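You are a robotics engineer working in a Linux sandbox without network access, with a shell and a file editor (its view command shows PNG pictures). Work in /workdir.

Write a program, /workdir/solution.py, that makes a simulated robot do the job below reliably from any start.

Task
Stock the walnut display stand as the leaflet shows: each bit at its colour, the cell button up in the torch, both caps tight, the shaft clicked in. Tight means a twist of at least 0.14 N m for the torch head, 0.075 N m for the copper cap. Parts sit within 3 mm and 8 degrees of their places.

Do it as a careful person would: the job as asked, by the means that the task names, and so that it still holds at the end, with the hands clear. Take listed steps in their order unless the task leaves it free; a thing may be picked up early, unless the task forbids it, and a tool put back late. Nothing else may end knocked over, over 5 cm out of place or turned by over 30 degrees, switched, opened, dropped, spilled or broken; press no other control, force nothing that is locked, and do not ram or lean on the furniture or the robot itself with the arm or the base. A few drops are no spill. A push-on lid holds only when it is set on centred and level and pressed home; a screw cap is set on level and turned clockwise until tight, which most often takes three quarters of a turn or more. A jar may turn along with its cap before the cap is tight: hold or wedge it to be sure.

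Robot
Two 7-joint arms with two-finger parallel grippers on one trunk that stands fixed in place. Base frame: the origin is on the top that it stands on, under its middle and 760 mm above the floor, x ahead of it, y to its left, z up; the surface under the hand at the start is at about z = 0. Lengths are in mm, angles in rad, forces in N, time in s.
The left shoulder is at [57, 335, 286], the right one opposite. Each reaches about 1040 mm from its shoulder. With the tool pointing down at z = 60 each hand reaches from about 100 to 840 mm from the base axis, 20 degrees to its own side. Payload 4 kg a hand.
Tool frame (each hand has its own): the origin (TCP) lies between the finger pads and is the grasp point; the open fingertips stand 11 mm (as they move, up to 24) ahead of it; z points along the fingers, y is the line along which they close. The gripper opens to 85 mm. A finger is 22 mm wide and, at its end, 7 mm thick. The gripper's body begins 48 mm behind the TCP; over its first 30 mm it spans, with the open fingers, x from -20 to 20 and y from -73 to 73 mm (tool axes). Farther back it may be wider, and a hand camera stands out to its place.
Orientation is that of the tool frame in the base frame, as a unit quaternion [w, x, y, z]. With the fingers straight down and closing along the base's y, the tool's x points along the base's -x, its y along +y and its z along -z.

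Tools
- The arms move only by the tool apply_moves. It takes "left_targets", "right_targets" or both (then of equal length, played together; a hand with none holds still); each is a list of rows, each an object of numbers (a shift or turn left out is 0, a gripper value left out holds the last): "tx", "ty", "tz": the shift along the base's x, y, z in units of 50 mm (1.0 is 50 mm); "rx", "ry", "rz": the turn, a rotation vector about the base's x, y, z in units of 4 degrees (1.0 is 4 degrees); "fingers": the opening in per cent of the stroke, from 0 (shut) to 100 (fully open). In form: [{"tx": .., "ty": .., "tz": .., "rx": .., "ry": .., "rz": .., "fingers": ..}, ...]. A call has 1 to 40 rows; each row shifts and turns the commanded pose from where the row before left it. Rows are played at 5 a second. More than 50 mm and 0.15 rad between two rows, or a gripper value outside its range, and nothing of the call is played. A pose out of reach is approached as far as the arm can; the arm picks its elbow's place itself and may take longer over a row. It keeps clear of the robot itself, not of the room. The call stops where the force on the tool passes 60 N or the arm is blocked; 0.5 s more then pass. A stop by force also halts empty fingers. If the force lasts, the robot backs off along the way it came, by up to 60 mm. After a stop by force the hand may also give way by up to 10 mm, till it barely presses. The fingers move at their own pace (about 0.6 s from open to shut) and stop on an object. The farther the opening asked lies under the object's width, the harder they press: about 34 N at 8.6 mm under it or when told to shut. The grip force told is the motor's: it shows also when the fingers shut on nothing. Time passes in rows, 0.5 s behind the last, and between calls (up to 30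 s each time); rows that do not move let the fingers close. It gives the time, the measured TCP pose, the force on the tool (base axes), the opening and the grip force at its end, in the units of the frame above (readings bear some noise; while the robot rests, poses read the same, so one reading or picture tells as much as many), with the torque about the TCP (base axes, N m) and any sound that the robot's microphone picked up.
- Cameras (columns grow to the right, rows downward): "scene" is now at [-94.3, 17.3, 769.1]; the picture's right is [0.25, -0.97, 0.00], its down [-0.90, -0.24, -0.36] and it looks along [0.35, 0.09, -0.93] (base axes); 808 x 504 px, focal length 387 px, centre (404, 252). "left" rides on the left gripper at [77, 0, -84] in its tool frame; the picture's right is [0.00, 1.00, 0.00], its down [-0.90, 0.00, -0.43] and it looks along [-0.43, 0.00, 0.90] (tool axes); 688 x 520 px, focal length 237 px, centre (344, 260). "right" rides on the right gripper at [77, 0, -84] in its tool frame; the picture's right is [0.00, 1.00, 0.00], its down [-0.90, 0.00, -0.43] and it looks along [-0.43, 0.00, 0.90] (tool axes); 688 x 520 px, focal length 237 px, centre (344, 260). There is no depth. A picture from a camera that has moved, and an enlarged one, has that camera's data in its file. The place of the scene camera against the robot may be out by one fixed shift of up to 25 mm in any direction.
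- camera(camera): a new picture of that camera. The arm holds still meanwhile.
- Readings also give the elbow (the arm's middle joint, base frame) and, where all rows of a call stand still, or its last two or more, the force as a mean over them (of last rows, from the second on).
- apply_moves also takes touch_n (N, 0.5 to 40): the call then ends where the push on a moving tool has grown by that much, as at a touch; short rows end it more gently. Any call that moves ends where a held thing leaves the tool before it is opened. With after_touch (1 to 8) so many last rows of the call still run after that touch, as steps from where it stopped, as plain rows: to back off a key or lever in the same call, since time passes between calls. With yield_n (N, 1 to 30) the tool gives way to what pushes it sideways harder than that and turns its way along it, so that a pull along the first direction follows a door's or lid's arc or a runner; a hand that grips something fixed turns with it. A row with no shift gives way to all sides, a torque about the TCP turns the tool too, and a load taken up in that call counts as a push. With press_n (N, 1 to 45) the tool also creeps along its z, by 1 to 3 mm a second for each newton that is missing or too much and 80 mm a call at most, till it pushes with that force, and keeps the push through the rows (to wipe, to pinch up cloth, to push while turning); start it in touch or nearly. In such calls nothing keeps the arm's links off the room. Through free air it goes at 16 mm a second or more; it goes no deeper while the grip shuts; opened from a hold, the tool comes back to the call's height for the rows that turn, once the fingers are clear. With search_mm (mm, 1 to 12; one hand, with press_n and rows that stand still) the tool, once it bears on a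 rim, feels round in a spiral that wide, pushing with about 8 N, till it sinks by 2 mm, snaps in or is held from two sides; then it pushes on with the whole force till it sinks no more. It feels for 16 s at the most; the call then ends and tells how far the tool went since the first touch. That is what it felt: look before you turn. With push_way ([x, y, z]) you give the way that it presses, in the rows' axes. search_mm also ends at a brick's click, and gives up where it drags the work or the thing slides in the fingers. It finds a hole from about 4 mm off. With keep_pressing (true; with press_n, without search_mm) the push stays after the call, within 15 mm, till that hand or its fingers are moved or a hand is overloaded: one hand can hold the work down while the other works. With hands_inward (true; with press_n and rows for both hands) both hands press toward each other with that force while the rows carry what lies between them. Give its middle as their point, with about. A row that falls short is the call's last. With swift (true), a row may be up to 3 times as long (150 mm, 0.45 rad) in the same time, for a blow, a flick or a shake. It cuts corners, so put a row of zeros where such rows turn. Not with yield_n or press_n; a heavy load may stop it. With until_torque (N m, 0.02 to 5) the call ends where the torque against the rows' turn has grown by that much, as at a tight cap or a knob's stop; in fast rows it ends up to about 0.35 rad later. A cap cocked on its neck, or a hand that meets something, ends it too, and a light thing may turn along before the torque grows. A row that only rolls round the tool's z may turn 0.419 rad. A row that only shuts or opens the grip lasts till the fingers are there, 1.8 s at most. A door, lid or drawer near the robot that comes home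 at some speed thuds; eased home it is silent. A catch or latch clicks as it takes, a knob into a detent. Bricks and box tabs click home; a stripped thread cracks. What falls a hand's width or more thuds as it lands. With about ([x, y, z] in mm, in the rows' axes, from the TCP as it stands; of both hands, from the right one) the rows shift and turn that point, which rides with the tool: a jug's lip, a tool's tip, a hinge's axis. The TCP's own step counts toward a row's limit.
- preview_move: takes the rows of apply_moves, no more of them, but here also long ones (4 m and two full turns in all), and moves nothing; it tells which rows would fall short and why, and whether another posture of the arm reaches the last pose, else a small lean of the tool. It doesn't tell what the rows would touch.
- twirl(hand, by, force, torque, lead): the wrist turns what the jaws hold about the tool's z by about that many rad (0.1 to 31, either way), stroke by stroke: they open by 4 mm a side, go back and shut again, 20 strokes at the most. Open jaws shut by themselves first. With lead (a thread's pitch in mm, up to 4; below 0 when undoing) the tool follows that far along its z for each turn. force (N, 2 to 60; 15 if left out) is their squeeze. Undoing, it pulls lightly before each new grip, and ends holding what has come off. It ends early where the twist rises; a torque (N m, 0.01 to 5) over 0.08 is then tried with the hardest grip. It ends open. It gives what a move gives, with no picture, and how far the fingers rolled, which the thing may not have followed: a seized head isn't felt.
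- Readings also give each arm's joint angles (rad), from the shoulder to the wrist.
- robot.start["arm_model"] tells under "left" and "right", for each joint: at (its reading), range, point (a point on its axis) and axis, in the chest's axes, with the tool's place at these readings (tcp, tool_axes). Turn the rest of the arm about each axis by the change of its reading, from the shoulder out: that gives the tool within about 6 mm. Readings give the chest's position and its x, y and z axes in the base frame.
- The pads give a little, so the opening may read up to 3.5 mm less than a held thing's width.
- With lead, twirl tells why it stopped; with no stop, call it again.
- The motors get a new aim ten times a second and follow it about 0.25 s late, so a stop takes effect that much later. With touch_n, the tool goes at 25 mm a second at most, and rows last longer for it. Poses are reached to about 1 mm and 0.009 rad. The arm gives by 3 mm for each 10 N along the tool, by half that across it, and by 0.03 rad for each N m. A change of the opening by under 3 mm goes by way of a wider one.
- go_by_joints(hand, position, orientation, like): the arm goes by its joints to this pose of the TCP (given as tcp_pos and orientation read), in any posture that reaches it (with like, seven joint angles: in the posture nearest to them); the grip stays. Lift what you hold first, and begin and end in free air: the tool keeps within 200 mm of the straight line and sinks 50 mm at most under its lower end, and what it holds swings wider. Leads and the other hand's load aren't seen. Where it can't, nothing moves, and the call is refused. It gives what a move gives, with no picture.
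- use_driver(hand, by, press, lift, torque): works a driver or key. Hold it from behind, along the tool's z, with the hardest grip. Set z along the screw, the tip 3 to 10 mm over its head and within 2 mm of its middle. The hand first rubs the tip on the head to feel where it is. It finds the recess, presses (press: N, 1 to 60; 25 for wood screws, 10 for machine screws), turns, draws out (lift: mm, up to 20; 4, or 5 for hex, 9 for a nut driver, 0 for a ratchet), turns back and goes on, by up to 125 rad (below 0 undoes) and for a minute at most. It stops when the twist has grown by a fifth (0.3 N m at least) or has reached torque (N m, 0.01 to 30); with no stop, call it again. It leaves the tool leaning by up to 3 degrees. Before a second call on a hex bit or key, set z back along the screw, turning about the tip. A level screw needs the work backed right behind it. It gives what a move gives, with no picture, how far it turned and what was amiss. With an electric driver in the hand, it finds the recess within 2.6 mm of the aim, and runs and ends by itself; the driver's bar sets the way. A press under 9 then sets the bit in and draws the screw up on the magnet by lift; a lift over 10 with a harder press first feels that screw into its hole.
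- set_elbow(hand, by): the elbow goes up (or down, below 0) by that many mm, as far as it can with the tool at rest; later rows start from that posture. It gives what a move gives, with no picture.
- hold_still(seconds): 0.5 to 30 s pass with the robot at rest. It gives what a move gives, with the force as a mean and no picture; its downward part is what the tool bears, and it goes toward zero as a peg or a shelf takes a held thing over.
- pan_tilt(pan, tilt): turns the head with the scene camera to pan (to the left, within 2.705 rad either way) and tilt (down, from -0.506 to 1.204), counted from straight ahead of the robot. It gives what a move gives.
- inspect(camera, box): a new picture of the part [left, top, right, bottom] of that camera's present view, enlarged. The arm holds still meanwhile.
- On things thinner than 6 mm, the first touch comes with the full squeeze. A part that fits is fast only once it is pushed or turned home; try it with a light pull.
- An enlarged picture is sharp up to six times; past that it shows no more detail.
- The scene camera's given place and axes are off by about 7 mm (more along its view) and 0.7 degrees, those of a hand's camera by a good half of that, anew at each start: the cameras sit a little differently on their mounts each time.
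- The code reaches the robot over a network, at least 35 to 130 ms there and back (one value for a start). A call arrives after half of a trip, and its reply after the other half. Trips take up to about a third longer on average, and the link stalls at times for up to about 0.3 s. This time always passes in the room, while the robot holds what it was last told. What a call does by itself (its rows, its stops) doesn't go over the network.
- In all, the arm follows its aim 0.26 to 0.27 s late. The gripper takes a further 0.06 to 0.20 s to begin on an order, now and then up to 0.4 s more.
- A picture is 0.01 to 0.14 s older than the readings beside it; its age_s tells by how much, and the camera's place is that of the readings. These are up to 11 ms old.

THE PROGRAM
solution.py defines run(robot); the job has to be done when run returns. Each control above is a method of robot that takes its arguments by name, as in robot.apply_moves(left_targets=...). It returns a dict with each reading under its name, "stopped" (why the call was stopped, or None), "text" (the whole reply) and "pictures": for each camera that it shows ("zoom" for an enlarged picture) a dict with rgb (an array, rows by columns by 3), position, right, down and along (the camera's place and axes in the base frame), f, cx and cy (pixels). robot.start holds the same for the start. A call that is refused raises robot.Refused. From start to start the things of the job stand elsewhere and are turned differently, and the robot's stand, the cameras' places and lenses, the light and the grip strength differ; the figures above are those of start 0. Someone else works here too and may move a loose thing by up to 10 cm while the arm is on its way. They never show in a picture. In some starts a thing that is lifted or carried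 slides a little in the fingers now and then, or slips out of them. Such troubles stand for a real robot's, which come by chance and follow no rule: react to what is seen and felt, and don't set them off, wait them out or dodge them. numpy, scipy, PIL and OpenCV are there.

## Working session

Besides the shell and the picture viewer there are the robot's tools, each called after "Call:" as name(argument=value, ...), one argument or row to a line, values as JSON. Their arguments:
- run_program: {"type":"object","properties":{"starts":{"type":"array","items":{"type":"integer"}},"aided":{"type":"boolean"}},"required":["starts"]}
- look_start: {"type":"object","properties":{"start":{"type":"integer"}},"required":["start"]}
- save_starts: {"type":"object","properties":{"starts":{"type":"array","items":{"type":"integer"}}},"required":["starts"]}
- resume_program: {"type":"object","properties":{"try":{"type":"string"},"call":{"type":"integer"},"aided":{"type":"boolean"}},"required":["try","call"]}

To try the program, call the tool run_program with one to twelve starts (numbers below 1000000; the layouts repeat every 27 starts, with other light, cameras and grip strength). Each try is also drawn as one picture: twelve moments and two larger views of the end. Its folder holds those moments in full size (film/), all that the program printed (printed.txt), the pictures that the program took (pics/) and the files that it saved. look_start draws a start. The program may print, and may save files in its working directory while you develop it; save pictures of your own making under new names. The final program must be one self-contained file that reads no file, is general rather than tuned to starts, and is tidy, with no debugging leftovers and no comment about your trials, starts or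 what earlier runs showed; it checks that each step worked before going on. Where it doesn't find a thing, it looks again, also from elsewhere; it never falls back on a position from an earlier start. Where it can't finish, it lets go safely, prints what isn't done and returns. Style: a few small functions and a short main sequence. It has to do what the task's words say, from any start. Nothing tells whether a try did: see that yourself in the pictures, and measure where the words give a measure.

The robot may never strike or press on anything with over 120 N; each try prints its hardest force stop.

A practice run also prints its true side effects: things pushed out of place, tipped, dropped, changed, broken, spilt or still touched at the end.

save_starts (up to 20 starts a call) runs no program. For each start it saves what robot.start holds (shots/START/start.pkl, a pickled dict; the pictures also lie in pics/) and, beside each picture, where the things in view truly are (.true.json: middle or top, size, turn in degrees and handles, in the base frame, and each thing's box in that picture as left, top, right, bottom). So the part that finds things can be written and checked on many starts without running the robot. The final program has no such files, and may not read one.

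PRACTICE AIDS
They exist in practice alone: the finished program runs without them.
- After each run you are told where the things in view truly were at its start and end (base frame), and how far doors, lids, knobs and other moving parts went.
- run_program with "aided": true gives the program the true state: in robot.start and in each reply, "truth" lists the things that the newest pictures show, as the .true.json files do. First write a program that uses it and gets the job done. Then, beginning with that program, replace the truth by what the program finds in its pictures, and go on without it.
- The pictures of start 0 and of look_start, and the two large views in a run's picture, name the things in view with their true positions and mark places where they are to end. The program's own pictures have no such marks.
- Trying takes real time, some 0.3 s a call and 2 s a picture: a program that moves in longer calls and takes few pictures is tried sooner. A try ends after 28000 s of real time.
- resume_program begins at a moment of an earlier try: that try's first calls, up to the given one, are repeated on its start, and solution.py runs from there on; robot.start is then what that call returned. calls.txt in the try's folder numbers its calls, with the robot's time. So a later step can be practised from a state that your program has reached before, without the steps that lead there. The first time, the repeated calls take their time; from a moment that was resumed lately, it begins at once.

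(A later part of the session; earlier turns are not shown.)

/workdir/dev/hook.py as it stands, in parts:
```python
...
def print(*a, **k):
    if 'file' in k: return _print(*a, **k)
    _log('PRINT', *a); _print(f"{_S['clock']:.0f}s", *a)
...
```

```bash
cd /workdir && cat dev/src/e_job.py dev/hook.py dev/build.sh dev/t4.py
```

```text
# ---------------------------------------------------------------- what is where

STATIONS = [(340, 190), (450, 400), (210, 330), (430, 90)]    # x and sideways distance for overviews
SURE = 0.3                                                    # support that counts as seeing a thing


class Bench:
    """All that is known about the hands and the things on the table."""

    def __init__(self, robot):
        self.hands = [Hand(robot, "right"), Hand(robot, "left")]
        self.stand, *self.trays = make_boards()
        self.leaflet = make_leaflet()
        self.parts = make_parts(self.stand, *self.trays)
        self.overview, self.failures, self.done = [], [], []
        for part in self.parts[4:]:
            part.parent, part.local = part.tray, pose(*part.nest)

    def things(self):
        """The things whose place is known."""
        def is_known(thing):
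            return not isinstance(thing, Thing) or thing.local is not None and is_known(thing.parent)

        return [thing for thing in [self.stand, *self.trays, self.leaflet, *self.parts] if is_known(thing)]

    def riders(self, board):
        return [part for part in self.parts if part.parent is board]

    def blocks(self, but=None):
        resting = [thing for thing in self.things() if thing is not but and not isinstance(thing.parent, Hand)]
        return footprints(solids_of(resting)).reshape(-1, 7)

    def bad_luck(self, hand, tool):
        """The cost of poses like those in which the hand has failed before."""
        return sum(cost for other, failed, cost in self.failures if other is hand
                   and norm((tool - failed)[:3, 3]) < 30 and norm((tool - failed)[:3, :3]) < 0.55)


def park(bench, hand):
    if not hand.parked:
        travel(bench, hand, pose(290, 520 * hand.sign, 330, 150 * hand.sign) @ DOWN)
        hand.parked = True


def make_room(bench, hand):
    """Parks the other hand."""
    park(bench, next(other for other in bench.hands if other is not hand))


def take_overview(bench, station):
    """Takes both hands high over the table and a picture with each."""
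    hands = sorted(bench.hands, key=lambda hand: hand.sign * hand.pose[1, 3])
    for hand in hands:
        target = pose(station[0], station[1] * hand.sign, 390) @ DOWN
        if bench.overview:
            travel(bench, hand, target, 85)
        else:
            hand.move(raised(hand.aim, max(390 - hand.aim[2, 3], 0)))
            hand.by_joints(target)
    bench.overview = [hand.picture((145, 0, 543, 301)) for hand in bench.hands]
    return bench.overview


def close_views(bench, hand):
    """Pictures of the stand with the wrist turned three ways, each with the edges matched in it."""
    stand, found = bench.stand, []
    known, (x, y) = stand.pose, stand.pose[:2, 3]
    heading = np.arctan2(known[1, 0], known[0, 0]) / DEG
    tools = [pose(max(x, 215), y, 175, yaw) @ pose(30) @ DOWN for yaw in range(0, 360, 10)]
    make_room(bench, hand)
    for wrist in (2.1, 0, -2.1, -1, 1):
        if len(found) < 3:
            tool = min(tools, key=lambda tool: abs(posture(hand.sign, tool)[6] - wrist))
            if hand.can_reach(tool):
                travel(bench, hand, tool)
                view = hand.picture((165, 40, 523, 311))
                if find_board([view], stand, yaws=heading + np.arange(-6, 7, 3)) > SURE / 2:
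                    found.append(Match(view, stand, [], 3))
                stand.put(None, known)
    return found


def calibrate(bench):
    """Learns how each camera sits on its hand from pictures of the stand."""
    stand = bench.stand
    for station in STATIONS:
        fits = [(find_board([view], stand), stand.local) for view in take_overview(bench, station)]
        score, stand.local = max(fits, key=lambda fit: fit[0])
        if score < SURE:
            continue
        matches = [match for hand in bench.hands for match in close_views(bench, hand)]
        near = [match.view for match in matches]
        unknowns = [(stand, rigid(stand.pose[:3, 3]), (20, 20, 0, 0, 0, 5))]
        unknowns += [(hand.lens, LENS, (3, 3, 3, 0.5, 0.5, 0.5)) for hand in bench.hands]
        adjust([(view, stand) for view in near], unknowns, [], (15, 3, 2), matches)
        adjust([(view, stand) for view in near + bench.overview], unknowns, [], (4, 2.5, 1.5, 1))
        if len(near) >= 4 and min(support([view], [stand], []) for view in near) > SURE:
            return
        for hand in bench.hands:
            hand.lens.local = LENS
    raise Mishap("the stand cannot be made out")


def find_boards(bench, views):
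    """Confirms or finds the stand, the trays and the leaflet; those not seen become unknown."""
    taken = []
    for board in [bench.stand, *bench.trays, bench.leaflet]:
        riders = bench.riders(board)
        yaws = range(-110, -69, 2) if board is bench.leaflet else range(0, 360, 3)
        if board.local is None or slide(views, board, riders, (4, 2), 5, riders) < SURE:
            if find_board(views, board, riders, taken, yaws) < SURE:
                board.local = None
                continue
        taken.append(board)
    for view in views if bench.leaflet in taken else ():
        paper = view.rgb[view.mask([apply(bench.leaflet.pose, bench.leaflet.holes[0])], -5)]
        if len(paper) > 2000:
            white = np.percentile(paper, 60, axis=0)
            view.lens.gains = white.mean() / white


def is_in_nest(bench, part, views):
    part.parent, part.local = part.tray, pose(*part.nest)
    view = min(views, key=lambda view: norm(view.eye[:3, 3] - part.middle))
    body = view.mask(solids_of([part])[:1])
    return body.any() and likeness(view, part.colour)[body].mean() > 0.3


def search(bench, part, views):
    """Looks for a part in its nest, then closely at each patch of its colour on the table."""
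    if part.colour and part.tray.local is not None and is_in_nest(bench, part, views):
        return
    part.parent, part.local = None, None
    others = bench.things()
    patches = [(score, guesses, hand) for hand, view in zip(bench.hands, views) if part.colour
               for score, guesses in loose_guesses(view, part, others) if score > 0.15]
    for _, guesses, hand in sorted(patches, key=lambda patch: -patch[0])[:4]:
        part.put(None, guesses[0])
        edges, colour = fit_loose([hand.look(part.middle, 75), *views], part, others, guesses)
        if edges > SURE and colour > 0.2:
            return
    part.local = None


def survey(bench, wanted):
    """Looks over the table, from further stations too, till the boards and the parts wanted are found."""
    for station in STATIONS:
        views = take_overview(bench, station)
        find_boards(bench, views)
        for part in wanted:
            if part.local is None:
                search(bench, part, views)
        missing = [thing.name for thing in [bench.stand, *bench.trays, *wanted] if thing.local is None]
        if not missing:
            return
    print("Not found:", ", ".join(missing))


def sight(bench, view, thing, spread=4):
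    """Refines the place of a thing from a close picture; tells whether it is there."""
    before = thing.local
    riders = bench.riders(thing) if thing in bench.trays else ()
    if slide([view], thing, bench.things(), (spread, spread / 2, 1), spread, riders) > SURE:
        return True
    thing.local = before
    return False


def match_bits(bench):
    """Gives each bit the hole in the rail whose dot has its colour."""
    rail = next(part for part in bench.parts if part.name == "bit rail")
    bits = [part for part in bench.parts if part.holder is rail]
    tray, hand = rail.tray, bench.hands[int(rail.tray.pose[1, 3] > 0)]
    make_room(bench, hand)
    travel(bench, hand, tray.pose @ pose(0, -15, 150, -90) @ pose(0) @ DOWN, 85)
    view = hand.look(apply(tray.pose, [0, -20, 30]), 90)
    if not sight(bench, view, tray):
        raise Mishap("the grey tray has moved")
    dots = [spot_colour(view, apply(rail.pose, level(ring(1.2), 16, x, -6))) for x, _ in RAIL_HOLES]
    bands = [side_colour(view, bit) for bit in bits]
    nests = [bit.nest for bit in bits]
    for bit, k in zip(bits, linear_sum_assignment(np.abs(np.subtract.outer(dots, bands)))[1]):
        bit.nest, bit.local = nests[k], pose(*nests[k])
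        bit.colour = (np.angle(bands[k]) / DEG, 18, 0.2) if abs(bands[k]) > 0.5 else None


# ---------------------------------------------------------------- the steps

def hover_over(tool, hand_opening):
    """A pose above a grasp from which the camera sees the part and the fingers are clear of it."""
    lowest = apply(tool, hand_points(round(hand_opening)))[:, 2].min()
    return raised(tool, max(70, 100 - lowest))


def approach(bench, part):
    """Plans, hovers over the part and looks, till the picture bears out the plan."""
    for _ in range(4):
        plan = checked_plan(bench, part, seat_goals(part)) or detour_plan(bench, part)
        hand, assumed = plan.hand, part.pose
        make_room(bench, hand)
        travel(bench, hand, hover_over(assumed @ plan.grip, plan.span), plan.span + GAP + 20)
        carrier = part.parent or part
        view = hand.look(part.middle, 110 if part.parent else 60)
        if not sight(bench, view, carrier):
            carrier.local = None
            raise Mishap(f"the {carrier.name} is not where it was")
        support([view], [part], bench.things())
        moved = inv(assumed) @ part.pose
        if norm(moved[:3, 3]) < 5 and norm(turn_of(moved)) < 10 * DEG:
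            return plan
    raise Mishap(f"the {part.name} cannot be made out")


def pick(bench, part, plan):
    """Lowers the fingers round the part, feeling for anything in the way, shuts them and lifts."""
    hand, above, tool = plan.hand, plan.hand.aim, part.pose @ plan.grip
    top = max(solid[:, 2].max() for solid in solids_of([part]))
    entry = top + 6 - apply(tool, hand_points(round(plan.span + GAP)))[:, 2].min()
    hand.play(path(hand.aim, raised(tool, entry), 15), plan.span + GAP)
    blocked = hand.move(tool, 5, touch_n=4) or not hand.is_at(tool)
    if not blocked:
        _, _, z = off = (inv(tool) @ hand.pose)[:3, 3]
        held = inv(plan.grip @ rigid((off[0], 0, z), (0, turn_of(inv(tool) @ hand.pose)[1], 0)))
        hand.grip(0)
    if blocked or not -3.5 < hand.opening - plan.span < 1.5:
        hand.grip(plan.span + GAP + 4)
        hand.move(raised(hand.aim, above[2, 3] - hand.aim[2, 3]), 15)
        bench.failures.append((hand, tool, 4))
        raise Mishap(f"the fingers missed the {part.name}")
    part.parent, part.local, hand.load = hand, held, part
    hand.move(raised(hand.aim, 20), 5)
    hand.check_load()


def insert(hand, part, tool, depth):
    """Lowers the part till it bears, and feels for the hole if that is too early."""
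    def shortfall():
        hand.check_load()
        return hand.pose[2, 3] - tool[2, 3]

    hand.move(raised(tool, depth + 4), 13)
    hand.move(raised(tool, -2.5), 2.5, touch_n=6)
    if 1.3 < shortfall() < depth - 2.5:
        hand.press(part.force)
    if depth and shortfall() > max(1.3, depth / 5):
        hand.move(raised(hand.aim, 2))
        hand.press(part.force, search_mm=3)
    return not depth or shortfall() < max(1.5, depth / 3)


def put(bench, part, plan, goal):
    """Carries the part to a goal, puts it in, lets go and draws back."""
    hand = plan.hand
    for _ in range(3):
        travel(bench, hand, raised(goal.pose @ inv(part.local), goal.depth + 30))
        if goal.parent:
            board = goal.parent.parent or goal.parent
            view = hand.look(apply(goal.pose, [0, 0, goal.depth + 10]), 100)
            if not sight(bench, view, board):
                board.local = None
                raise Mishap(f"the {board.name} is not where it was")
            if goal.parent is not board:
                sight(bench, view, goal.parent, 1.5)
        tool = goal.pose @ inv(part.local)
        if insert(hand, part, tool, goal.depth):
            part.parent, part.local, hand.load = goal.parent, goal.local, None
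            hand.grip(plan.span + GAP)
            hand.move(hover_over(hand.aim, plan.span), 15)
            return
        hand.move(raised(hand.aim, goal.depth + 15), 10)
    raise Mishap(f"the {part.name} does not go in")


def carry(bench, part):
    """Takes a part one move nearer to its seat; if that fails, back to where it was."""
    plan = approach(bench, part)
    sunk = max(solid[:, 2].max() for solid in part.parent.solids) - part.local[2, 3] if part.parent else 0
    origin = Goal(part.parent, part.local, sunk)
    pick(bench, part, plan)
    try:
        put(bench, part, plan, plan.goal)
    except Mishap:
        if plan.hand.load:
            put(bench, part, plan, origin)
        raise
    if part.parent is part.holder:
        part.local = raised(part.local, -part.drop)
        support([plan.hand.look(part.middle, 70)], [part], bench.things())


def screw(bench, part):
    """Turns a cap that sits on its neck clockwise till it is tight."""
    blocks = np.vstack([bench.blocks(but=part), footprints(TRUNK)])
    grip = pose(z=part.holds[0] + 1) @ DOWN @ pose(z=-fingertip(part.width))

    def cost(hand, yaw):
        sweep = [part.pose @ pose(yaw=yaw - back) @ grip for back in range(0, 136, 45)]
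        wrist = hand.sign * posture(hand.sign, sweep[0])[6]
        return (4 * hand.parked + abs(wrist + 1) + bench.bad_luck(hand, sweep[0])
                + sum(strain(hand, tool) + crowding(tool, part.width + GAP, blocks) for tool in sweep))

    hand, yaw = min(itertools.product(bench.hands, range(0, 360, 20)), key=lambda way: cost(*way))
    tool = part.pose @ pose(yaw=yaw) @ grip
    bench.failures.append((hand, tool, 4))
    make_room(bench, hand)
    travel(bench, hand, hover_over(tool, part.width), part.width + GAP + 4)
    hand.move(raised(tool, part.length), 20)
    reason = hand.move(tool, 5, touch_n=4)
    for _ in range(2):
        reason = reason or hand.call("twirl", hand=hand.side, by=24, force=15, torque=part.torque, lead=1.5)
    sunk = tool[2, 3] - hand.pose[2, 3]
    hand.grip(part.width + GAP + 4)
    hand.move(hover_over(hand.aim, part.width), 15)
    part.local = raised(part.local, -min(sunk, 4))
    support([hand.look(part.middle, 70)], [part], bench.things())
    if "torque asked for" not in (reason or ""):
        raise Mishap(f"the {part.name} is not tight")


def stock(bench, part):
    """Gets one part into its place, looking afresh after each mishap."""
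    for _ in range(6):
        try:
            if not {part, bench.stand} <= set(bench.things()):
                survey(bench, [part])
            if not {part, bench.stand} <= set(bench.things()):
                return
            if part.name == "bit rail" and part.parent is part.tray:
                match_bits(bench)
            if part.parent is not part.holder:
                carry(bench, part)
            if part.parent is part.holder:
                if part.torque:
                    screw(bench, part)
                bench.done.append(part)
                return
        except Mishap as mishap:
            print(f"{part.name}: {mishap}")


def run(robot):
    bench = Bench(robot)
    try:
        calibrate(bench)
        survey(bench, bench.parts[:4])
        for part in bench.parts:
            if part.holder is bench.stand or part.holder in bench.done:
                stock(bench, part)
    except Mishap as mishap:
        print(mishap)
    for hand in bench.hands:
        park(bench, hand)
    undone = [part.name for part in bench.parts if part not in bench.done]
    print("Not done: " + ", ".join(undone) if undone else "The stand is stocked.")


# ================================================================ development hook
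import pickle as _pk, json as _json, os as _os, time as _time, traceback as _tb, io as _io
np.set_printoptions(suppress=True, linewidth=250, precision=2)
_CFG = {}
#CFG
_S = dict(n=0, clock=0, log=None, rec=[], bench=None, depth=0)
def _log(*a):
    if _S['log']: print(f"[{_S['n']:3d} {_S['clock']:6.1f}]", *a, file=_S['log'], flush=True)
def _p(T):
    if T is None: return 'None'
    tilt = np.arccos(np.clip(abs(T[2, 2]), 0, 1)) / DEG
    return f"({T[0,3]:.1f},{T[1,3]:.1f},{T[2,3]:.1f} y{np.arctan2(-T[0,1],T[1,1])/DEG:.1f} t{tilt:.1f})"
class _Rec:
    def __init__(s, robot): s._r = robot; s.start = robot.start; s.Refused = robot.Refused
    def __getattr__(s, name):
        def f(**kw):
            try: r = getattr(s._r, name)(**kw)
            except s.Refused as e:
                _log('REFUSED', name, str(e)[:300]); _S['rec'].append((name, kw, 'refused')); raise
            _S['n'] += 1; _S['clock'] = r.get('clock', _S['clock'])
            q = dict(r); q['pictures'] = {k: {**v, 'rgb': cv2.imencode('.png', np.asarray(v['rgb']))[1]} for k, v in r.get('pictures', {}).items()}
            if _S.get('recf'): _pk.dump((name, kw, q), _S['recf']); _S['recf'].flush()
            side = kw.get('hand') or kw.get('camera') or ('left' if 'left_targets' in kw else 'right')
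            if name == 'preview_move':
                if 'short' in r['text']: _log('preview', r['text'][:420])
            elif name != 'inspect':
                rows = kw.get(side + '_targets', []); extra = [l for l in r['text'].split('\n') if not l.startswith(('left_', 'right_', 'chest', 'head', 'clock', 'left j', 'right j'))]
                _log('  ', side[0], name[:5], len(rows), {k: v for k, v in kw.items() if k in ('touch_n', 'press_n', 'search_mm', 'by', 'torque')} or '', r[side + '_tcp_pos'], 'F', r[side + '_ft_force'], 'o', r[side + '_opening'], 'j7', round(r[side + '_joint angles'][6], 1), ' | '.join(extra).replace('; the commanded pose is now the measured one', '')[:330])
            return r
        return f
def _wrap(name, show, before=None):
    f = globals()[name]
    def g(*a, **k):
        if before: before(*a, **k)
        t = _time.process_time(); _S['depth'] += name in ('find_board', 'fit_loose', 'slide', 'detour_plan')
        try: r = f(*a, **k)
        finally: _S['depth'] -= name in ('find_board', 'fit_loose', 'slide', 'detour_plan')
        if _S['depth'] == 0 and show: _log(name, show(r, *a, **k), f'{_time.process_time()-t:.1f}s')
        return r
    globals()[name] = g
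_wrap('find_board', lambda r, v, t, *a, **k: f'{t.name} {r:.2f} {_p(t.local)}')
_wrap('slide', lambda r, v, t, *a, **k: f'{t.name} {r:.2f} {_p(t.pose)}')
_wrap('support', lambda r, v, t, *a, **k: f'{[x.name for x in t][:2]} {r:.2f}')
_wrap('fit_loose', lambda r, v, t, *a, **k: f'{t.name} {np.array(r)} {_p(t.pose)}')
_wrap('search', lambda r, b, t, *a: f'{t.name} {t.parent and t.parent.name} {_p(t.local)}')
_wrap('best_plan', lambda r, b, t, g: r and f'{t.name} {r.hand.side} pick{_p(t.pose@r.grip)} put{_p(r.goal.pose@r.grip)} span {r.span:.1f}')
_wrap('detour_plan', lambda r, b, t: r and f'{t.name} {r.hand.side} pick{_p(t.pose@r.grip)} put{_p(r.goal.pose@r.grip)} part{_p(r.goal.pose)}')
_wrap('insert', lambda r, h, p, tool, d: f'{p.name} {r} off {(h.pose-tool)[:3,3]} depth {d}')
_wrap('match_bits', lambda r, b: [(p.name, p.nest[:2], p.colour and round(p.colour[0])) for p in b.parts[10:16]])
_wrap('calibrate', lambda r, b: f'{_p(b.stand.pose)} ' + ' '.join(f'{(inv(LENS)@h.lens.local)[:3,3]}{turn_of(inv(LENS)@h.lens.local)/DEG}' for h in b.hands))
def _snap(bench, part):
    _log('=====', part.name)
    if not _S.get('recf'): return
    class P(_pk.Pickler):
        def persistent_id(s, o): return 'robot' if isinstance(o, _Rec) else o.__name__ if isinstance(o, type) and o.__name__ in _CLS else None
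    _os.makedirs('snap', exist_ok=True); ov = bench.overview
    with open(f"snap/{_S['n']}.pkl", 'wb') as f: P(f).dump((bench, bench.parts.index(part)))
_CLS = ('Bench', 'Hand', 'Thing', 'Part', 'Lens', 'View')
_wrap('stock', None, _snap)
def _load(path, robot):
    class U(_pk.Unpickler):
        def persistent_load(s, i): return robot if i == 'robot' else globals()[i]
    return U(open(path, 'rb')).load()
_run, _print = run, print
def print(*a, **k):
    if 'file' in k: return _print(*a, **k)
    _log('PRINT', *a); _print(f"{_S['clock']:.0f}s", *a)
def run(robot):
    _S['log'] = open('log.txt', 'w'); _S['recf'] = open('rec.pkl', 'wb'); rr = _Rec(robot); t0 = _time.time()
    _pk.dump(('start', {}, dict(robot.start)), _S['recf'])
    try:
        if robot.start['clock'] > 0:
            bench, k = _load(_CFG['snap'], rr); _S['n'] = int(_CFG['snap'].split('/')[-1][:-4])
            rr.start = dict(robot.start); rr.start['pictures'] = _pk.load(open('/workdir/shots/0/start.pkl', 'rb'))['pictures']
            for part, new in zip(bench.parts, make_parts(bench.stand, *bench.trays)):
                for key in ('seat', 'depth', 'drop', 'holds', 'force', 'torque', 'solids', 'lines', 'holes', 'offsets'): setattr(part, key, getattr(new, key))
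            for part in bench.parts[k:_CFG.get('until', 99)]: stock(bench, part)
            for hand in bench.hands: park(bench, hand)
        elif _CFG.get('until') is not None:
            bench = Bench(rr); calibrate(bench); survey(bench, bench.parts[:4])
            for part in bench.parts[:_CFG['until']]: stock(bench, part)
            _snap(bench, bench.parts[_CFG['until']])
        else: _run(rr)
    except Exception:
        _log(_tb.format_exc()); _print(_tb.format_exc()[-600:])
    _log('real', round(_time.time() - t0), 'cpu', round(_time.process_time()))
#!/bin/bash
# usage: build.sh [clean | python dict]
cd /workdir/dev; cat src/[a-z]_*.py > main.py
if [ "$1" = clean ]; then cp main.py ../solution.py; else (cat main.py; sed "s|^#CFG|_CFG = ${1:-{\}}|" hook.py) > ../solution.py; fi
python3 -m py_compile ../solution.py && wc -l main.py
# offline planning check on all true layouts
import sys,pickle,time
exec(open('/workdir/solution.py').read())
TR=pickle.load(open('truth.pkl','rb'))
NM={'torch barrel':'torch barrel','driver handle':'driver handle','copper capsule':'copper capsule','cell':'purple cell'}
class R: pass
def setup(n):
    r=R(); r.start=pickle.load(open(f'/workdir/shots/{n}/start.pkl','rb')); b=Bench(r); T=TR[n]
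    f=lambda k: pose(*T[k]['centre'][:2],yaw=T[k]['yaw'])
    b.stand.local=f('walnut display stand'); b.trays[0].local=f('brass compass')@pose(34,56); b.trays[1].local=f('bit rail')@pose(0,63)
    b.leaflet.local=pose(*(np.round((b.trays[0].local[:2,3]+[107,255]-[30,0])/50)*50+[30,0]),yaw=-90)
    for p in b.parts[:4]:
        t=T[NM[p.name]]
        if t['tilt']>30: p.put(None,pose(*t['centre'][:2],p.width/2,t['yaw']+90,90)@pose(yaw=90,z=-p.length/2))
        elif t['foot_top_z'][0]==5: p.parent,p.local=p.tray,pose(*p.nest)
        else: p.put(None,f(NM[p.name]))
    return b
if __name__=='__main__':
  for n in map(int,sys.argv[1:]):
    b=setup(n); o=f'{n}: '; t=time.time()
    for p in b.parts:
        pl=best_plan(b,p,seat_goals(p))
        if pl is None: o+=f'{p.name[-4:]}:NONE '; p.parent,p.local=p.holder,pose(*p.seat); continue
        bl=np.vstack([b.blocks(but=p),footprints(TRUNK)]); c=crowding(p.pose@pl.grip,pl.span+GAP,bl),crowding(pl.goal.pose@pl.grip,pl.span+GAP,bl)
        lean=np.arccos(-pl.grip[2,2])/DEG; o+=f"{pl.hand.side[0]}{lean:.0f}"+(f"[{c[0]:.0f},{c[1]:.0f}]" if max(c)>2.6 else '')+' '
        for h in b.hands: h.parked=h is not pl.hand
        pl.hand.reply={**pl.hand.reply,pl.hand.side+'_joint angles':posture(pl.hand.sign,pl.goal.pose@pl.grip)}
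        p.parent,p.local=p.holder,raised(pl.goal.local,-p.drop)
    _print(o,round(time.time()-t))
```

View /workdir/start0/pics/000_scene.png

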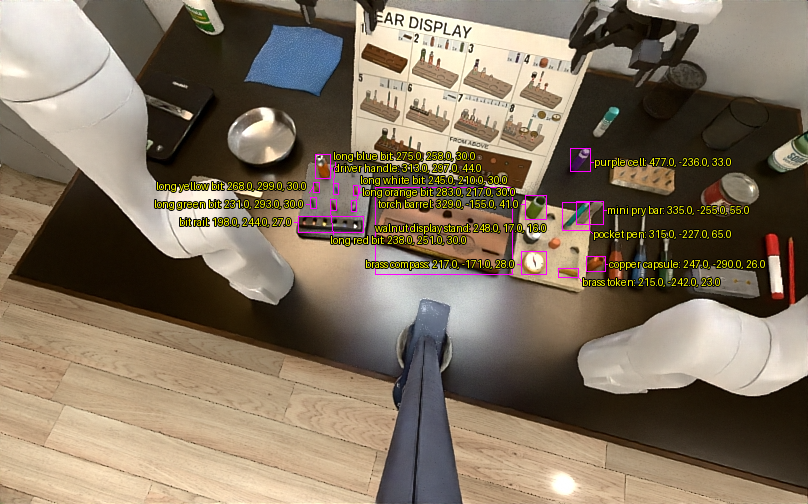

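```bash
cd /workdir && dev/build.sh "{'until':4}" && python3 - <<'E'
import pickle
TR=pickle.load(open('/workdir/dev/truth.pkl','rb'))
for k,v in TR[0].items(): print(k,{a:b for a,b in v.items() if a not in('box',)})
E
cat dev/mont.py
```

```text
1292 main.py
walnut display stand {'name': 'walnut display stand', 'centre': [248.0, 17.0, 16.0], 'size': [260.0, 116.0, 32.0], 'yaw': -93.0, 'tilt': 0, 'foot_top_z': [0.0, 32.0]}
torch barrel {'name': 'torch barrel', 'centre': [329.0, -155.0, 41.0], 'size': [28.0, 24.0, 71.0], 'yaw': -90.0, 'tilt': 0, 'foot_top_z': [5.0, 76.0]}
driver handle {'name': 'driver handle', 'centre': [313.0, 297.0, 44.0], 'size': [24.0, 21.0, 77.0], 'yaw': -80.0, 'tilt': 0, 'foot_top_z': [5.0, 82.0]}
copper capsule {'name': 'copper capsule', 'centre': [247.0, -290.0, 26.0], 'size': [20.0, 17.0, 51.0], 'yaw': 109.0, 'tilt': 0, 'foot_top_z': [0.0, 51.0]}
pocket pen {'name': 'pocket pen', 'centre': [315.0, -227.0, 65.0], 'size': [11.0, 11.0, 119.0], 'yaw': -90.0, 'tilt': 0, 'foot_top_z': [5.0, 124.0]}
mini pry bar {'name': 'mini pry bar', 'centre': [335.0, -255.0, 55.0], 'size': [16.0, 6.0, 100.0], 'yaw': -90.0, 'tilt': 0, 'foot_top_z': [5.0, 105.0]}
purple cell {'name': 'purple cell', 'centre': [477.0, -236.0, 33.0], 'size': [18.0, 18.0, 65.0], 'yaw': 121.0, 'tilt': 0, 'foot_top_z': [0.0, 65.0]}
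bit rail {'name': 'bit rail', 'centre': [198.0, 244.0, 27.0], 'size': [130.0, 20.0, 16.0], 'yaw': -80.0, 'tilt': 0, 'foot_top_z': [19.0, 35.0]}
long red bit {'name': 'long red bit', 'centre': [238.0, 251.0, 30.0], 'size': [7.0, 6.0, 50.0], 'yaw': -80.0, 'tilt': 0, 'foot_top_z': [5.0, 55.0]}
long orange bit {'name': 'long orange bit', 'centre': [283.0, 217.0, 30.0], 'size': [7.0, 6.0, 50.0], 'yaw': -80.0, 'tilt': 0, 'foot_top_z': [5.0, 55.0]}
long yellow bit {'name': 'long yellow bit', 'centre': [268.0, 299.0, 30.0], 'size': [7.0, 6.0, 50.0], 'yaw': -80.0, 'tilt': 0, 'foot_top_z': [5.0, 55.0]}
long green bit {'name': 'long green bit', 'centre': [231.0, 293.0, 30.0], 'size': [7.0, 6.0, 50.0], 'yaw': -80.0, 'tilt': 0, 'foot_top_z': [5.0, 55.0]}
long blue bit {'name': 'long blue bit', 'centre': [275.0, 258.0, 30.0], 'size': [7.0, 6.0, 50.0], 'yaw': -80.0, 'tilt': 0, 'foot_top_z': [5.0, 55.0]}
long white bit {'name': 'long white bit', 'centre': [245.0, 210.0, 30.0], 'size': [7.0, 6.0, 50.0], 'yaw': -80.0, 'tilt': 0, 'foot_top_z': [5.0, 55.0]}
brass compass {'name': 'brass compass', 'centre': [217.0, -171.0, 28.0], 'size': [44.0, 44.0, 17.0], 'yaw': -90.0, 'tilt': 0, 'foot_top_z': [19.0, 36.0]}
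brass token {'name': 'brass token', 'centre': [215.0, -242.0, 23.0], 'size': [36.0, 4.0, 36.0], 'yaw': -90.0, 'tilt': 2, 'foot_top_z': [4.0, 42.0]}
import numpy as np, cv2
def mont(ims,cols=2,path='/tmp/m.png',scale=1.0):
    h=max(i.shape[0] for i in ims); w=max(i.shape[1] for i in ims); rows=-(-len(ims)//cols)
    W=np.zeros((h*rows,w*cols,3),np.uint8)
    for k,i in enumerate(ims):
        if i.ndim==2: i=np.dstack([i]*3)
        W[k//cols*h:k//cols*h+i.shape[0],k%cols*w:k%cols*w+i.shape[1]]=i
    if scale!=1: W=cv2.resize(W,None,fx=scale,fy=scale,interpolation=cv2.INTER_AREA)
    cv2.imwrite(path,W[...,::-1])
```

Call:
run_program(
  starts=[0],
)

```text
start 0: the program ran to its end; ended at 486 s after 271 calls; force stops 0; side effects: none; picture: runs/011_start0/film.png
truly, at the start (base frame, mm): walnut display stand middle [248.0, 17.0, 16.0], turned -93.0 degrees; torch barrel middle [329.0, -155.0, 41.0], turned -90.0 degrees; driver handle middle [313.0, 297.0, 44.0], turned -80.0 degrees; copper capsule middle [247.0, -290.0, 26.0], turned 109.0 degrees; pocket pen middle [315.0, -227.0, 65.0], turned -90.0 degrees; mini pry bar middle [335.0, -255.0, 55.0], turned -90.0 degrees; purple cell middle [477.0, -236.0, 33.0], turned 121.0 degrees; bit rail middle [198.0, 244.0, 27.0], turned -80.0 degrees; long red bit middle [238.0, 251.0, 30.0], turned -80.0 degrees; long orange bit middle [283.0, 217.0, 30.0], turned -80.0 degrees; long yellow bit middle [268.0, 299.0, 30.0], turned -80.0 degrees; long green bit middle [231.0, 293.0, 30.0], turned -80.0 degrees; long blue bit middle [275.0, 258.0, 30.0], turned -80.0 degrees; long white bit middle [245.0, 210.0, 30.0], turned -80.0 degrees; brass compass middle [217.0, -171.0, 28.0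], turned -90.0 degrees; brass token middle [215.0, -242.0, 23.0], turned -90.0 degrees
truly, at the end (base frame, mm): walnut display stand middle [248.0, 17.0, 16.0], turned -93.0 degrees; torch barrel middle [329.0, -155.0, 41.0], turned -90.0 degrees; driver handle middle [313.0, 297.0, 44.0], turned -80.0 degrees; copper capsule middle [247.0, -290.0, 26.0], turned 109.0 degrees; pocket pen middle [315.0, -227.0, 65.0], turned -90.0 degrees; mini pry bar middle [335.0, -255.0, 55.0], turned -90.0 degrees; purple cell middle [477.0, -236.0, 33.0], turned 121.0 degrees; bit rail middle [198.0, 244.0, 27.0], turned -80.0 degrees; long red bit middle [238.0, 251.0, 30.0], turned -80.0 degrees; long orange bit middle [283.0, 217.0, 30.0], turned -80.0 degrees; long yellow bit middle [268.0, 299.0, 30.0], turned -80.0 degrees; long green bit middle [231.0, 293.0, 30.0], turned -80.0 degrees; long blue bit middle [275.0, 258.0, 30.0], turned -80.0 degrees; long white bit middle [245.0, 210.0, 30.0], turned -80.0 degrees; brass compass middle [217.0, -171.0, 28.0], turned -90.0 degrees; brass token middle [215.0, -242.0, 23.0], turned -90.0 degrees
95s torch barrel: the beige tray is not where it was
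119s torch barrel: the fingers missed the torch barrel
126s torch barrel: the beige tray is not where it was
145s torch barrel: the beige tray is not where it was
163s torch barrel: the beige tray is not where it was
181s torch barrel: the beige tray is not where it was
185s driver handle: the grey tray is not where it was
204s driver handle: the grey tray is not where it was
220s driver handle: the grey tray is not where it was
241s driver handle: the grey tray is not where it was
258s driver handle: the grey tray is not where it was
274s driver handle: the grey tray is not where it was
283s copper capsule: the copper capsule is not where it was
306s copper capsule: the copper capsule is not where it was
332s copper capsule: the copper capsule is not where it was
358s copper capsule: the fingers missed the copper capsule
361s copper capsule: the copper capsule is not where it was
386s copper capsule: the copper capsule is not where it was
389s cell: the cell is not where it was
407s cell: the cell is not where it was
425s cell: the cell is not where it was
443s cell: the cell is not where it was
468s cell: the cell is not where it was
486s cell: the cell is not where it was
```

```bash
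cd /workdir && head -120 runs/011_start0/log.txt | cut -c1-260
```

```text
[  1    1.1]    r apply 2  [426.5, -168.7, 390.8] F [-0.2, 0.5, -0.6] o 85.2 j7 2.5 
[  2    4.0]    r go_by 0  [339.7, -190.4, 390.2] F [-0.3, -0.8, 0.5] o 85.2 j7 2.4 
[  3    5.1]    l apply 2  [393.8, 236.7, 390.6] F [-0.5, 0.4, 0.1] o 85.0 j7 2.7 
[  4    7.6]    l go_by 0  [339.9, 190.1, 389.6] F [-1.0, 0.4, 0.0] o 85.0 j7 2.4 
[  6    7.6] find_board stand 0.42 (245.6,22.2,0.0 y-92.5 t0.0) 1.0s
[  6    7.6] find_board stand 0.58 (245.2,24.4,0.0 y-92.9 t0.0) 0.6s
[  7   14.2]    l apply 19  [289.7, 519.9, 331.6] F [0.0, 0.1, 0.8] o 85.0 j7 1.0 
[  9   16.4]    r apply 7  [272.3, 34.4, 175.8] F [-0.3, 0.2, 0.4] o 85.2 j7 1.8 
[ 10   16.4] find_board stand 0.57 (246.8,18.3,0.0 y-92.5 t0.0) 0.3s
[ 12   20.8]    r apply 15  [240.9, -6.9, 175.4] F [-0.2, 0.3, -0.1] o 85.2 j7 0.1 
[ 13   20.8] find_board stand 0.66 (250.9,17.0,0.0 y-92.6 t0.0) 0.3s
[ 15   24.9]    r apply 14  [217.8, 40.0, 175.5] F [0.8, -0.3, 0.9] o 85.2 j7 -1.7 
[ 16   24.9] find_board stand 0.56 (247.4,14.2,0.0 y-92.8 t0.0) 0.3s
[ 17   29.5]    r apply 13  [287.2, -518.1, 329.7] F [0.8, 0.1, -0.7] o 85.2 j7 0.7 
[ 19   34.6]    l apply 21  [274.4, 13.4, 175.9] F [-0.5, -0.8, 0.6] o 85.0 j7 2.9 
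[ 20   34.6] find_board stand 0.67 (246.8,24.2,0.0 y-93.0 t0.0) 0.3s
[ 22   36.2]    l apply 1  [274.5, 13.7, 214.4] F [-0.1, 0.5, 0.3] o 85.0 j7 2.8 
[ 23   42.2]    l go_by 0  [273.7, 13.9, 214.6] F [-0.6, 0.0, 0.7] o 85.0 j7 2.1 
[ 24   45.9]    l apply 15  [239.9, 54.7, 174.1] F [-0.6, 0.5, 0.3] o 85.0 j7 0.3 
[ 25   45.9] find_board stand 0.71 (243.8,12.9,0.0 y-92.8 t0.0) 0.4s
[ 27   50.1]    l apply 14  [219.3, 9.3, 174.2] F [-0.3, 0.3, 0.6] o 85.0 j7 -1.6 
[ 28   50.1] find_board stand 0.66 (253.5,13.8,0.0 y-93.1 t0.0) 0.3s
[ 28   50.1] support ['stand'] 0.66 0.0s
[ 28   50.1] support ['stand'] 0.71 0.0s
[ 28   50.1] support ['stand'] 0.72 0.0s
[ 28   50.1] support ['stand'] 0.61 0.0s
[ 28   50.1] support ['stand'] 0.72 0.0s
[ 28   50.1] support ['stand'] 0.69 0.0s
[ 28   50.1] calibrate (250.2,18.3,0.0 y-74.8 t0.0) [-15.81   1.92   2.73][ -0.18   7.54 -16.12] [-14.47   7.23   1.62][  0.26   6.99 -16.66] 5.4s
[ 29   57.6]    l apply 26  [339.4, 188.7, 390.2] F [-0.5, -0.7, 0.2] o 85.0 j7 2.7 
[ 30   59.2]    r apply 1  [287.5, -518.4, 367.2] F [0.3, -0.1, 0.2] o 85.2 j7 0.7 
[ 31   68.1]    r go_by 0  [288.0, -518.3, 366.5] F [-0.1, 0.1, -0.7] o 85.2 j7 0.9 
[ 32   72.7]    r apply 19  [341.2, -189.3, 390.2] F [-0.1, -0.6, -0.3] o 85.2 j7 2.4 
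[ 34   72.7] slide stand 0.08 (249.9,18.8,0.0 y-74.9 t0.0) 0.1s
[ 34   72.7] find_board stand 0.36 (186.4,-13.0,0.0 y-74.8 t0.0) 1.2s
[ 34   72.7] find_board beige tray 0.52 (279.3,-216.4,0.0 y-71.9 t0.0) 1.5s
[ 34   72.7] find_board grey tray 0.45 (240.2,235.1,0.0 y-62.3 t0.0) 1.1s
[ 34   72.7] find_board leaflet 0.14 (164.5,-147.2,0.0 y-71.8 t0.0) 0.3s
[ 34   72.7] search torch barrel beige tray (-50.0,56.0,5.0 y-0.0 t0.0) 0.1s
[ 34   72.7] search driver handle grey tray (-32.0,60.0,5.0 y-0.0 t0.0) 0.0s
[ 35   72.7] fit_loose copper capsule [0.49 0.83] (280.9,-304.7,0.0 y17.8 t0.0) 0.5s
[ 35   72.7] search copper capsule None (280.9,-304.7,0.0 y17.8 t0.0) 3.5s
[ 36   72.7] fit_loose cell [0.36 0.49] (479.5,-182.2,0.0 y24.8 t0.0) 0.3s
[ 36   72.7] search cell None (479.5,-182.2,0.0 y24.8 t0.0) 0.7s
[ 36   72.7] ===== torch barrel
[ 36   72.7] best_plan torch barrel right pick(316.9,-151.4,62.0 y-71.9 t0.0) put(186.7,92.8,67.0 y-74.8 t0.0) span 24.0 0.2s
[ 39   83.2]    l apply 1  [339.2, 188.9, 431.0] F [-0.4, 0.3, 0.7] o 85.0 j7 2.7 
[ 40   88.1]    l go_by 0  [339.7, 190.3, 429.5] F [-0.4, 0.0, -0.2] o 85.0 j7 2.4 
[ 41   92.6]    l apply 19  [289.5, 519.8, 332.7] F [0.4, 0.0, 0.3] o 85.0 j7 1.0 
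[ 42   95.3]    r apply 10  [317.6, -150.8, 132.5] F [-0.1, 0.1, 0.6] o 53.2 j7 0.8 
[ 43   95.3] slide beige tray 0.18 (278.2,-218.8,0.0 y-71.9 t0.0) 0.2s
[ 43   95.3] PRINT torch barrel: the beige tray is not where it was
[ 44   98.1]    r apply 9  [338.4, -189.6, 392.2] F [-0.3, 0.0, 1.0] o 85.2 j7 2.3 
[ 45  102.6]    l apply 19  [342.0, 188.3, 387.9] F [0.4, 0.5, -0.7] o 85.0 j7 2.4 
[ 47  102.6] slide stand 0.29 (187.1,-8.4,0.0 y-74.6 t0.0) 0.1s
[ 47  102.6] find_board stand 0.33 (302.4,4.1,0.0 y-75.0 t0.0) 0.9s
[ 47  102.6] find_board beige tray 0.44 (280.2,-211.7,0.0 y-71.9 t0.0) 1.4s
[ 47  102.6] slide grey tray 0.46 (239.7,235.2,0.0 y-62.2 t0.0) 0.2s
[ 47  102.6] find_board leaflet 0.14 (156.2,-112.7,0.0 y-71.7 t0.0) 0.4s
[ 47  102.6] best_plan torch barrel right pick(317.9,-146.8,62.0 y-71.9 t0.0) put(302.9,109.9,67.0 y-75.0 t0.0) span 24.0 0.2s
[ 49  102.6] preview right hand would fall short: row 3, 4 (row 3: the arm would meet the other arm; short by 34.0 mm and 0.122 rad; no clear posture reaches the last pose from here; it does with the tool turned by [0.122, 0.227, 0.0] rad about the base axes)
[ 49  102.6] best_plan torch barrel right pick(317.9,-146.8,62.0 y-71.9 t0.0) put(302.9,109.9,67.0 y-15.0 t0.0) span 24.0 0.2s
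[ 51  102.6] preview right hand would fall short: row 2, 3 (row 2: the arm would meet the other arm; short by 36.0 mm and 0.035 rad; no clear posture reaches the last pose from here; it does with the tool turned by [0.07, 0.244, 0.0] rad about the base axes)
[ 51  102.6] best_plan torch barrel right pick(317.9,-146.8,62.0 y48.1 t0.0) put(302.9,109.9,67.0 y45.0 t0.0) span 24.0 0.2s
[ 53  102.6] preview right hand would fall short: row 2, 3 (row 2: the arm would meet the other arm; short by 34.0 mm and 0.07 rad; another posture of the arm reaches the last pose)
[ 54  112.0]    l apply 19  [289.0, 522.8, 330.5] F [-0.6, -0.4, 0.3] o 85.0 j7 1.0 
[ 55  114.1]    r apply 7  [320.0, -146.3, 130.0] F [-1.0, -0.4, 0.4] o 53.1 j7 2.4 
[ 56  114.1] slide beige tray 0.36 (283.0,-212.3,0.0 y-71.1 t0.0) 0.2s
[ 56  114.1] support ['torch barrel'] 0.17 0.0s
[ 57  115.5]    r apply 2  [319.9, -147.0, 105.3] F [-0.4, 0.0, 0.3] o 33.4 j7 2.4 
[ 58  116.7]    r apply 9 {'touch_n': 4} [319.8, -147.2, 99.3] F [0.0, -0.4, 0.4] o 33.4 j7 2.4 stopped in row 3 (right hand): the force on the tool changed by as much as was asked; the commanded pose now lies on the row's line, as far along as the tool got
[ 59  117.6]    r apply 1  [319.8, -147.2, 99.2] F [0.4, 0.3, 0.0] o 37.3 j7 2.4 
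[ 60  118.8]    r apply 3  [320.1, -147.0, 129.4] F [0.1, -0.2, -0.8] o 37.3 j7 2.4 
[ 60  118.8] PRINT torch barrel: the fingers missed the torch barrel
[ 60  118.8] best_plan torch barrel right pick(319.9,-146.9,62.0 y-71.1 t0.0) put(302.9,109.9,67.0 y-135.0 t0.0) span 24.0 0.2s
[ 63  120.3]    r apply 1  [319.8, -147.7, 172.9] F [0.0, 0.3, -0.9] o 37.3 j7 2.5 
[ 64  122.3]    r go_by 0  [319.8, -147.2, 173.1] F [-0.4, -0.3, 0.7] o 37.3 j7 2.9 
[ 65  126.2]    r apply 16  [320.0, -147.6, 131.0] F [0.4, -1.3, -0.3] o 53.3 j7 1.1 
[ 66  126.2] slide beige tray 0.20 (281.3,-213.9,0.0 y-71.8 t0.0) 0.2s
[ 66  126.2] PRINT torch barrel: the beige tray is not where it was
[ 67  129.0]    r apply 9  [340.0, -191.0, 387.3] F [0.7, -0.1, 0.2] o 85.0 j7 2.7 
[ 68  133.7]    l apply 19  [340.6, 190.8, 389.4] F [0.3, -0.1, -1.1] o 85.0 j7 2.5 
[ 70  133.7] slide stand 0.32 (303.3,4.2,0.0 y-74.9 t0.0) 0.0s
[ 70  133.7] find_board beige tray 0.48 (280.2,-214.6,0.0 y-71.6 t0.0) 1.7s
[ 70  133.7] slide grey tray 0.48 (240.7,235.6,0.0 y-62.2 t0.0) 0.2s
[ 70  133.7] find_board leaflet 0.13 (154.7,-113.9,0.0 y-71.5 t0.0) 0.4s
[ 70  133.7] best_plan torch barrel left pick(317.6,-149.5,62.0 y48.4 t0.0) put(303.8,110.0,67.0 y45.1 t0.0) span 24.0 0.2s
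[ 71  133.7] preview left hand would fall short: row 3, 4 (row 3: the arm would meet the other arm; short by 83.0 mm and 0.175 rad; no clear posture reaches the last pose from here; it does with the tool turned by [-0.175, -0.192, 0.0] rad about the base axes)
[ 71  133.7] best_plan torch barrel right pick(317.6,-149.5,62.0 y-71.6 t0.0) put(303.8,110.0,67.0 y-134.9 t0.0) span 24.0 0.2s
[ 73  133.7] preview right hand would fall short: row 5, 6 (row 5: the arm would meet the other arm; short by 28.0 mm and 0.175 rad; another posture of the arm reaches the last pose)
[ 74  141.9]    l apply 19  [291.3, 520.0, 328.1] F [-0.2, 0.3, -0.1] o 85.0 j7 1.2 
[ 75  144.7]    r apply 10  [316.5, -149.7, 135.5] F [0.9, -0.3, 0.3] o 53.0 j7 1.1 
[ 76  144.7] slide beige tray 0.16 (280.8,-217.0,0.0 y-72.0 t0.0) 0.2s
[ 76  144.7] PRINT torch barrel: the beige tray is not where it was
[ 77  147.7]    r apply 9  [339.9, -189.0, 386.6] F [-0.7, -0.6, 0.2] o 84.9 j7 2.7 
[ 78  152.2]    l apply 19  [340.8, 188.9, 390.4] F [0.6, 0.4, -0.2] o 85.0 j7 2.5 
[ 80  152.2] slide stand 0.34 (303.8,3.6,0.0 y-74.9 t0.0) 0.0s
[ 80  152.2] find_board beige tray 0.45 (280.2,-213.7,0.0 y-71.9 t0.0) 1.8s
[ 80  152.2] slide grey tray 0.47 (241.0,235.1,0.0 y-62.1 t0.0) 0.2s
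[ 80  152.2] find_board leaflet 0.13 (154.7,-111.1,0.0 y-71.7 t0.0) 0.4s
[ 80  152.2] best_plan torch barrel right pick(317.9,-148.7,62.0 y-71.9 t0.0) put(304.3,109.4,67.0 y-134.9 t0.0) span 24.0 0.2s
[ 82  152.2] preview right hand would fall short: row 5, 6 (row 5: the arm would meet the other arm; short by 30.0 mm and 0.192 rad; another posture of the arm reaches the last pose)
[ 83  160.1]    l apply 19  [291.0, 520.8, 330.9] F [0.4, -0.1, -0.7] o 85.0 j7 1.2 
[ 84  162.9]    r apply 10  [317.5, -149.2, 134.1] F [-0.1, 0.2, 0.9] o 53.0 j7 1.0 
[ 85  162.9] slide beige tray 0.17 (280.4,-213.2,0.0 y-71.6 t0.0) 0.2s
[ 85  162.9] PRINT torch barrel: the beige tray is not where it was
[ 86  165.7]    r apply 9  [342.4, -188.8, 390.0] F [-0.1, -0.9, 0.2] o 85.2 j7 2.7 
[ 87  170.3]    l apply 19  [339.7, 189.2, 391.1] F [-0.5, 0.0, 0.3] o 85.0 j7 2.5 
[ 89  170.3] slide stand 0.29 (302.9,3.2,0.0 y-75.0 t0.0) 0.0s
[ 89  170.3] find_board stand 0.31 (187.5,-10.6,0.0 y-74.7 t0.0) 1.0s
[ 89  170.3] find_board beige tray 0.48 (280.4,-214.2,0.0 y-72.0 t0.0) 1.4s
[ 89  170.3] slide grey tray 0.44 (240.4,234.3,0.0 y-62.2 t0.0) 0.2s
[ 89  170.3] find_board leaflet 0.16 (155.6,-113.6,0.0 y-71.7 t0.0) 0.3s
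[ 89  170.3] best_plan torch barrel right pick(318.2,-149.3,62.0 y-72.0 t0.0) put(187.5,95.2,67.0 y-74.7 t0.0) span 24.0 0.2s
[ 92  178.6]    l apply 19  [292.3, 521.9, 330.3] F [0.2, 2.2, -1.0] o 85.0 j7 1.2 
[ 93  181.2]    r apply 10  [315.9, -150.4, 131.5] F [-0.5, -0.1, -0.5] o 53.0 j7 1.0 
[ 94  181.2] slide beige tray 0.19 (282.5,-216.9,0.0 y-71.8 t0.0) 0.2s
[ 94  181.2] PRINT torch barrel: the beige tray is not where it was
[ 94  181.2] ===== driver handle
[ 94  181.2] best_plan driver handle right pick(278.6,290.6,58.1 y-62.2 t0.0) put(201.3,45.1,63.1 y-14.7 t0.0) span 21.0 0.3s
```

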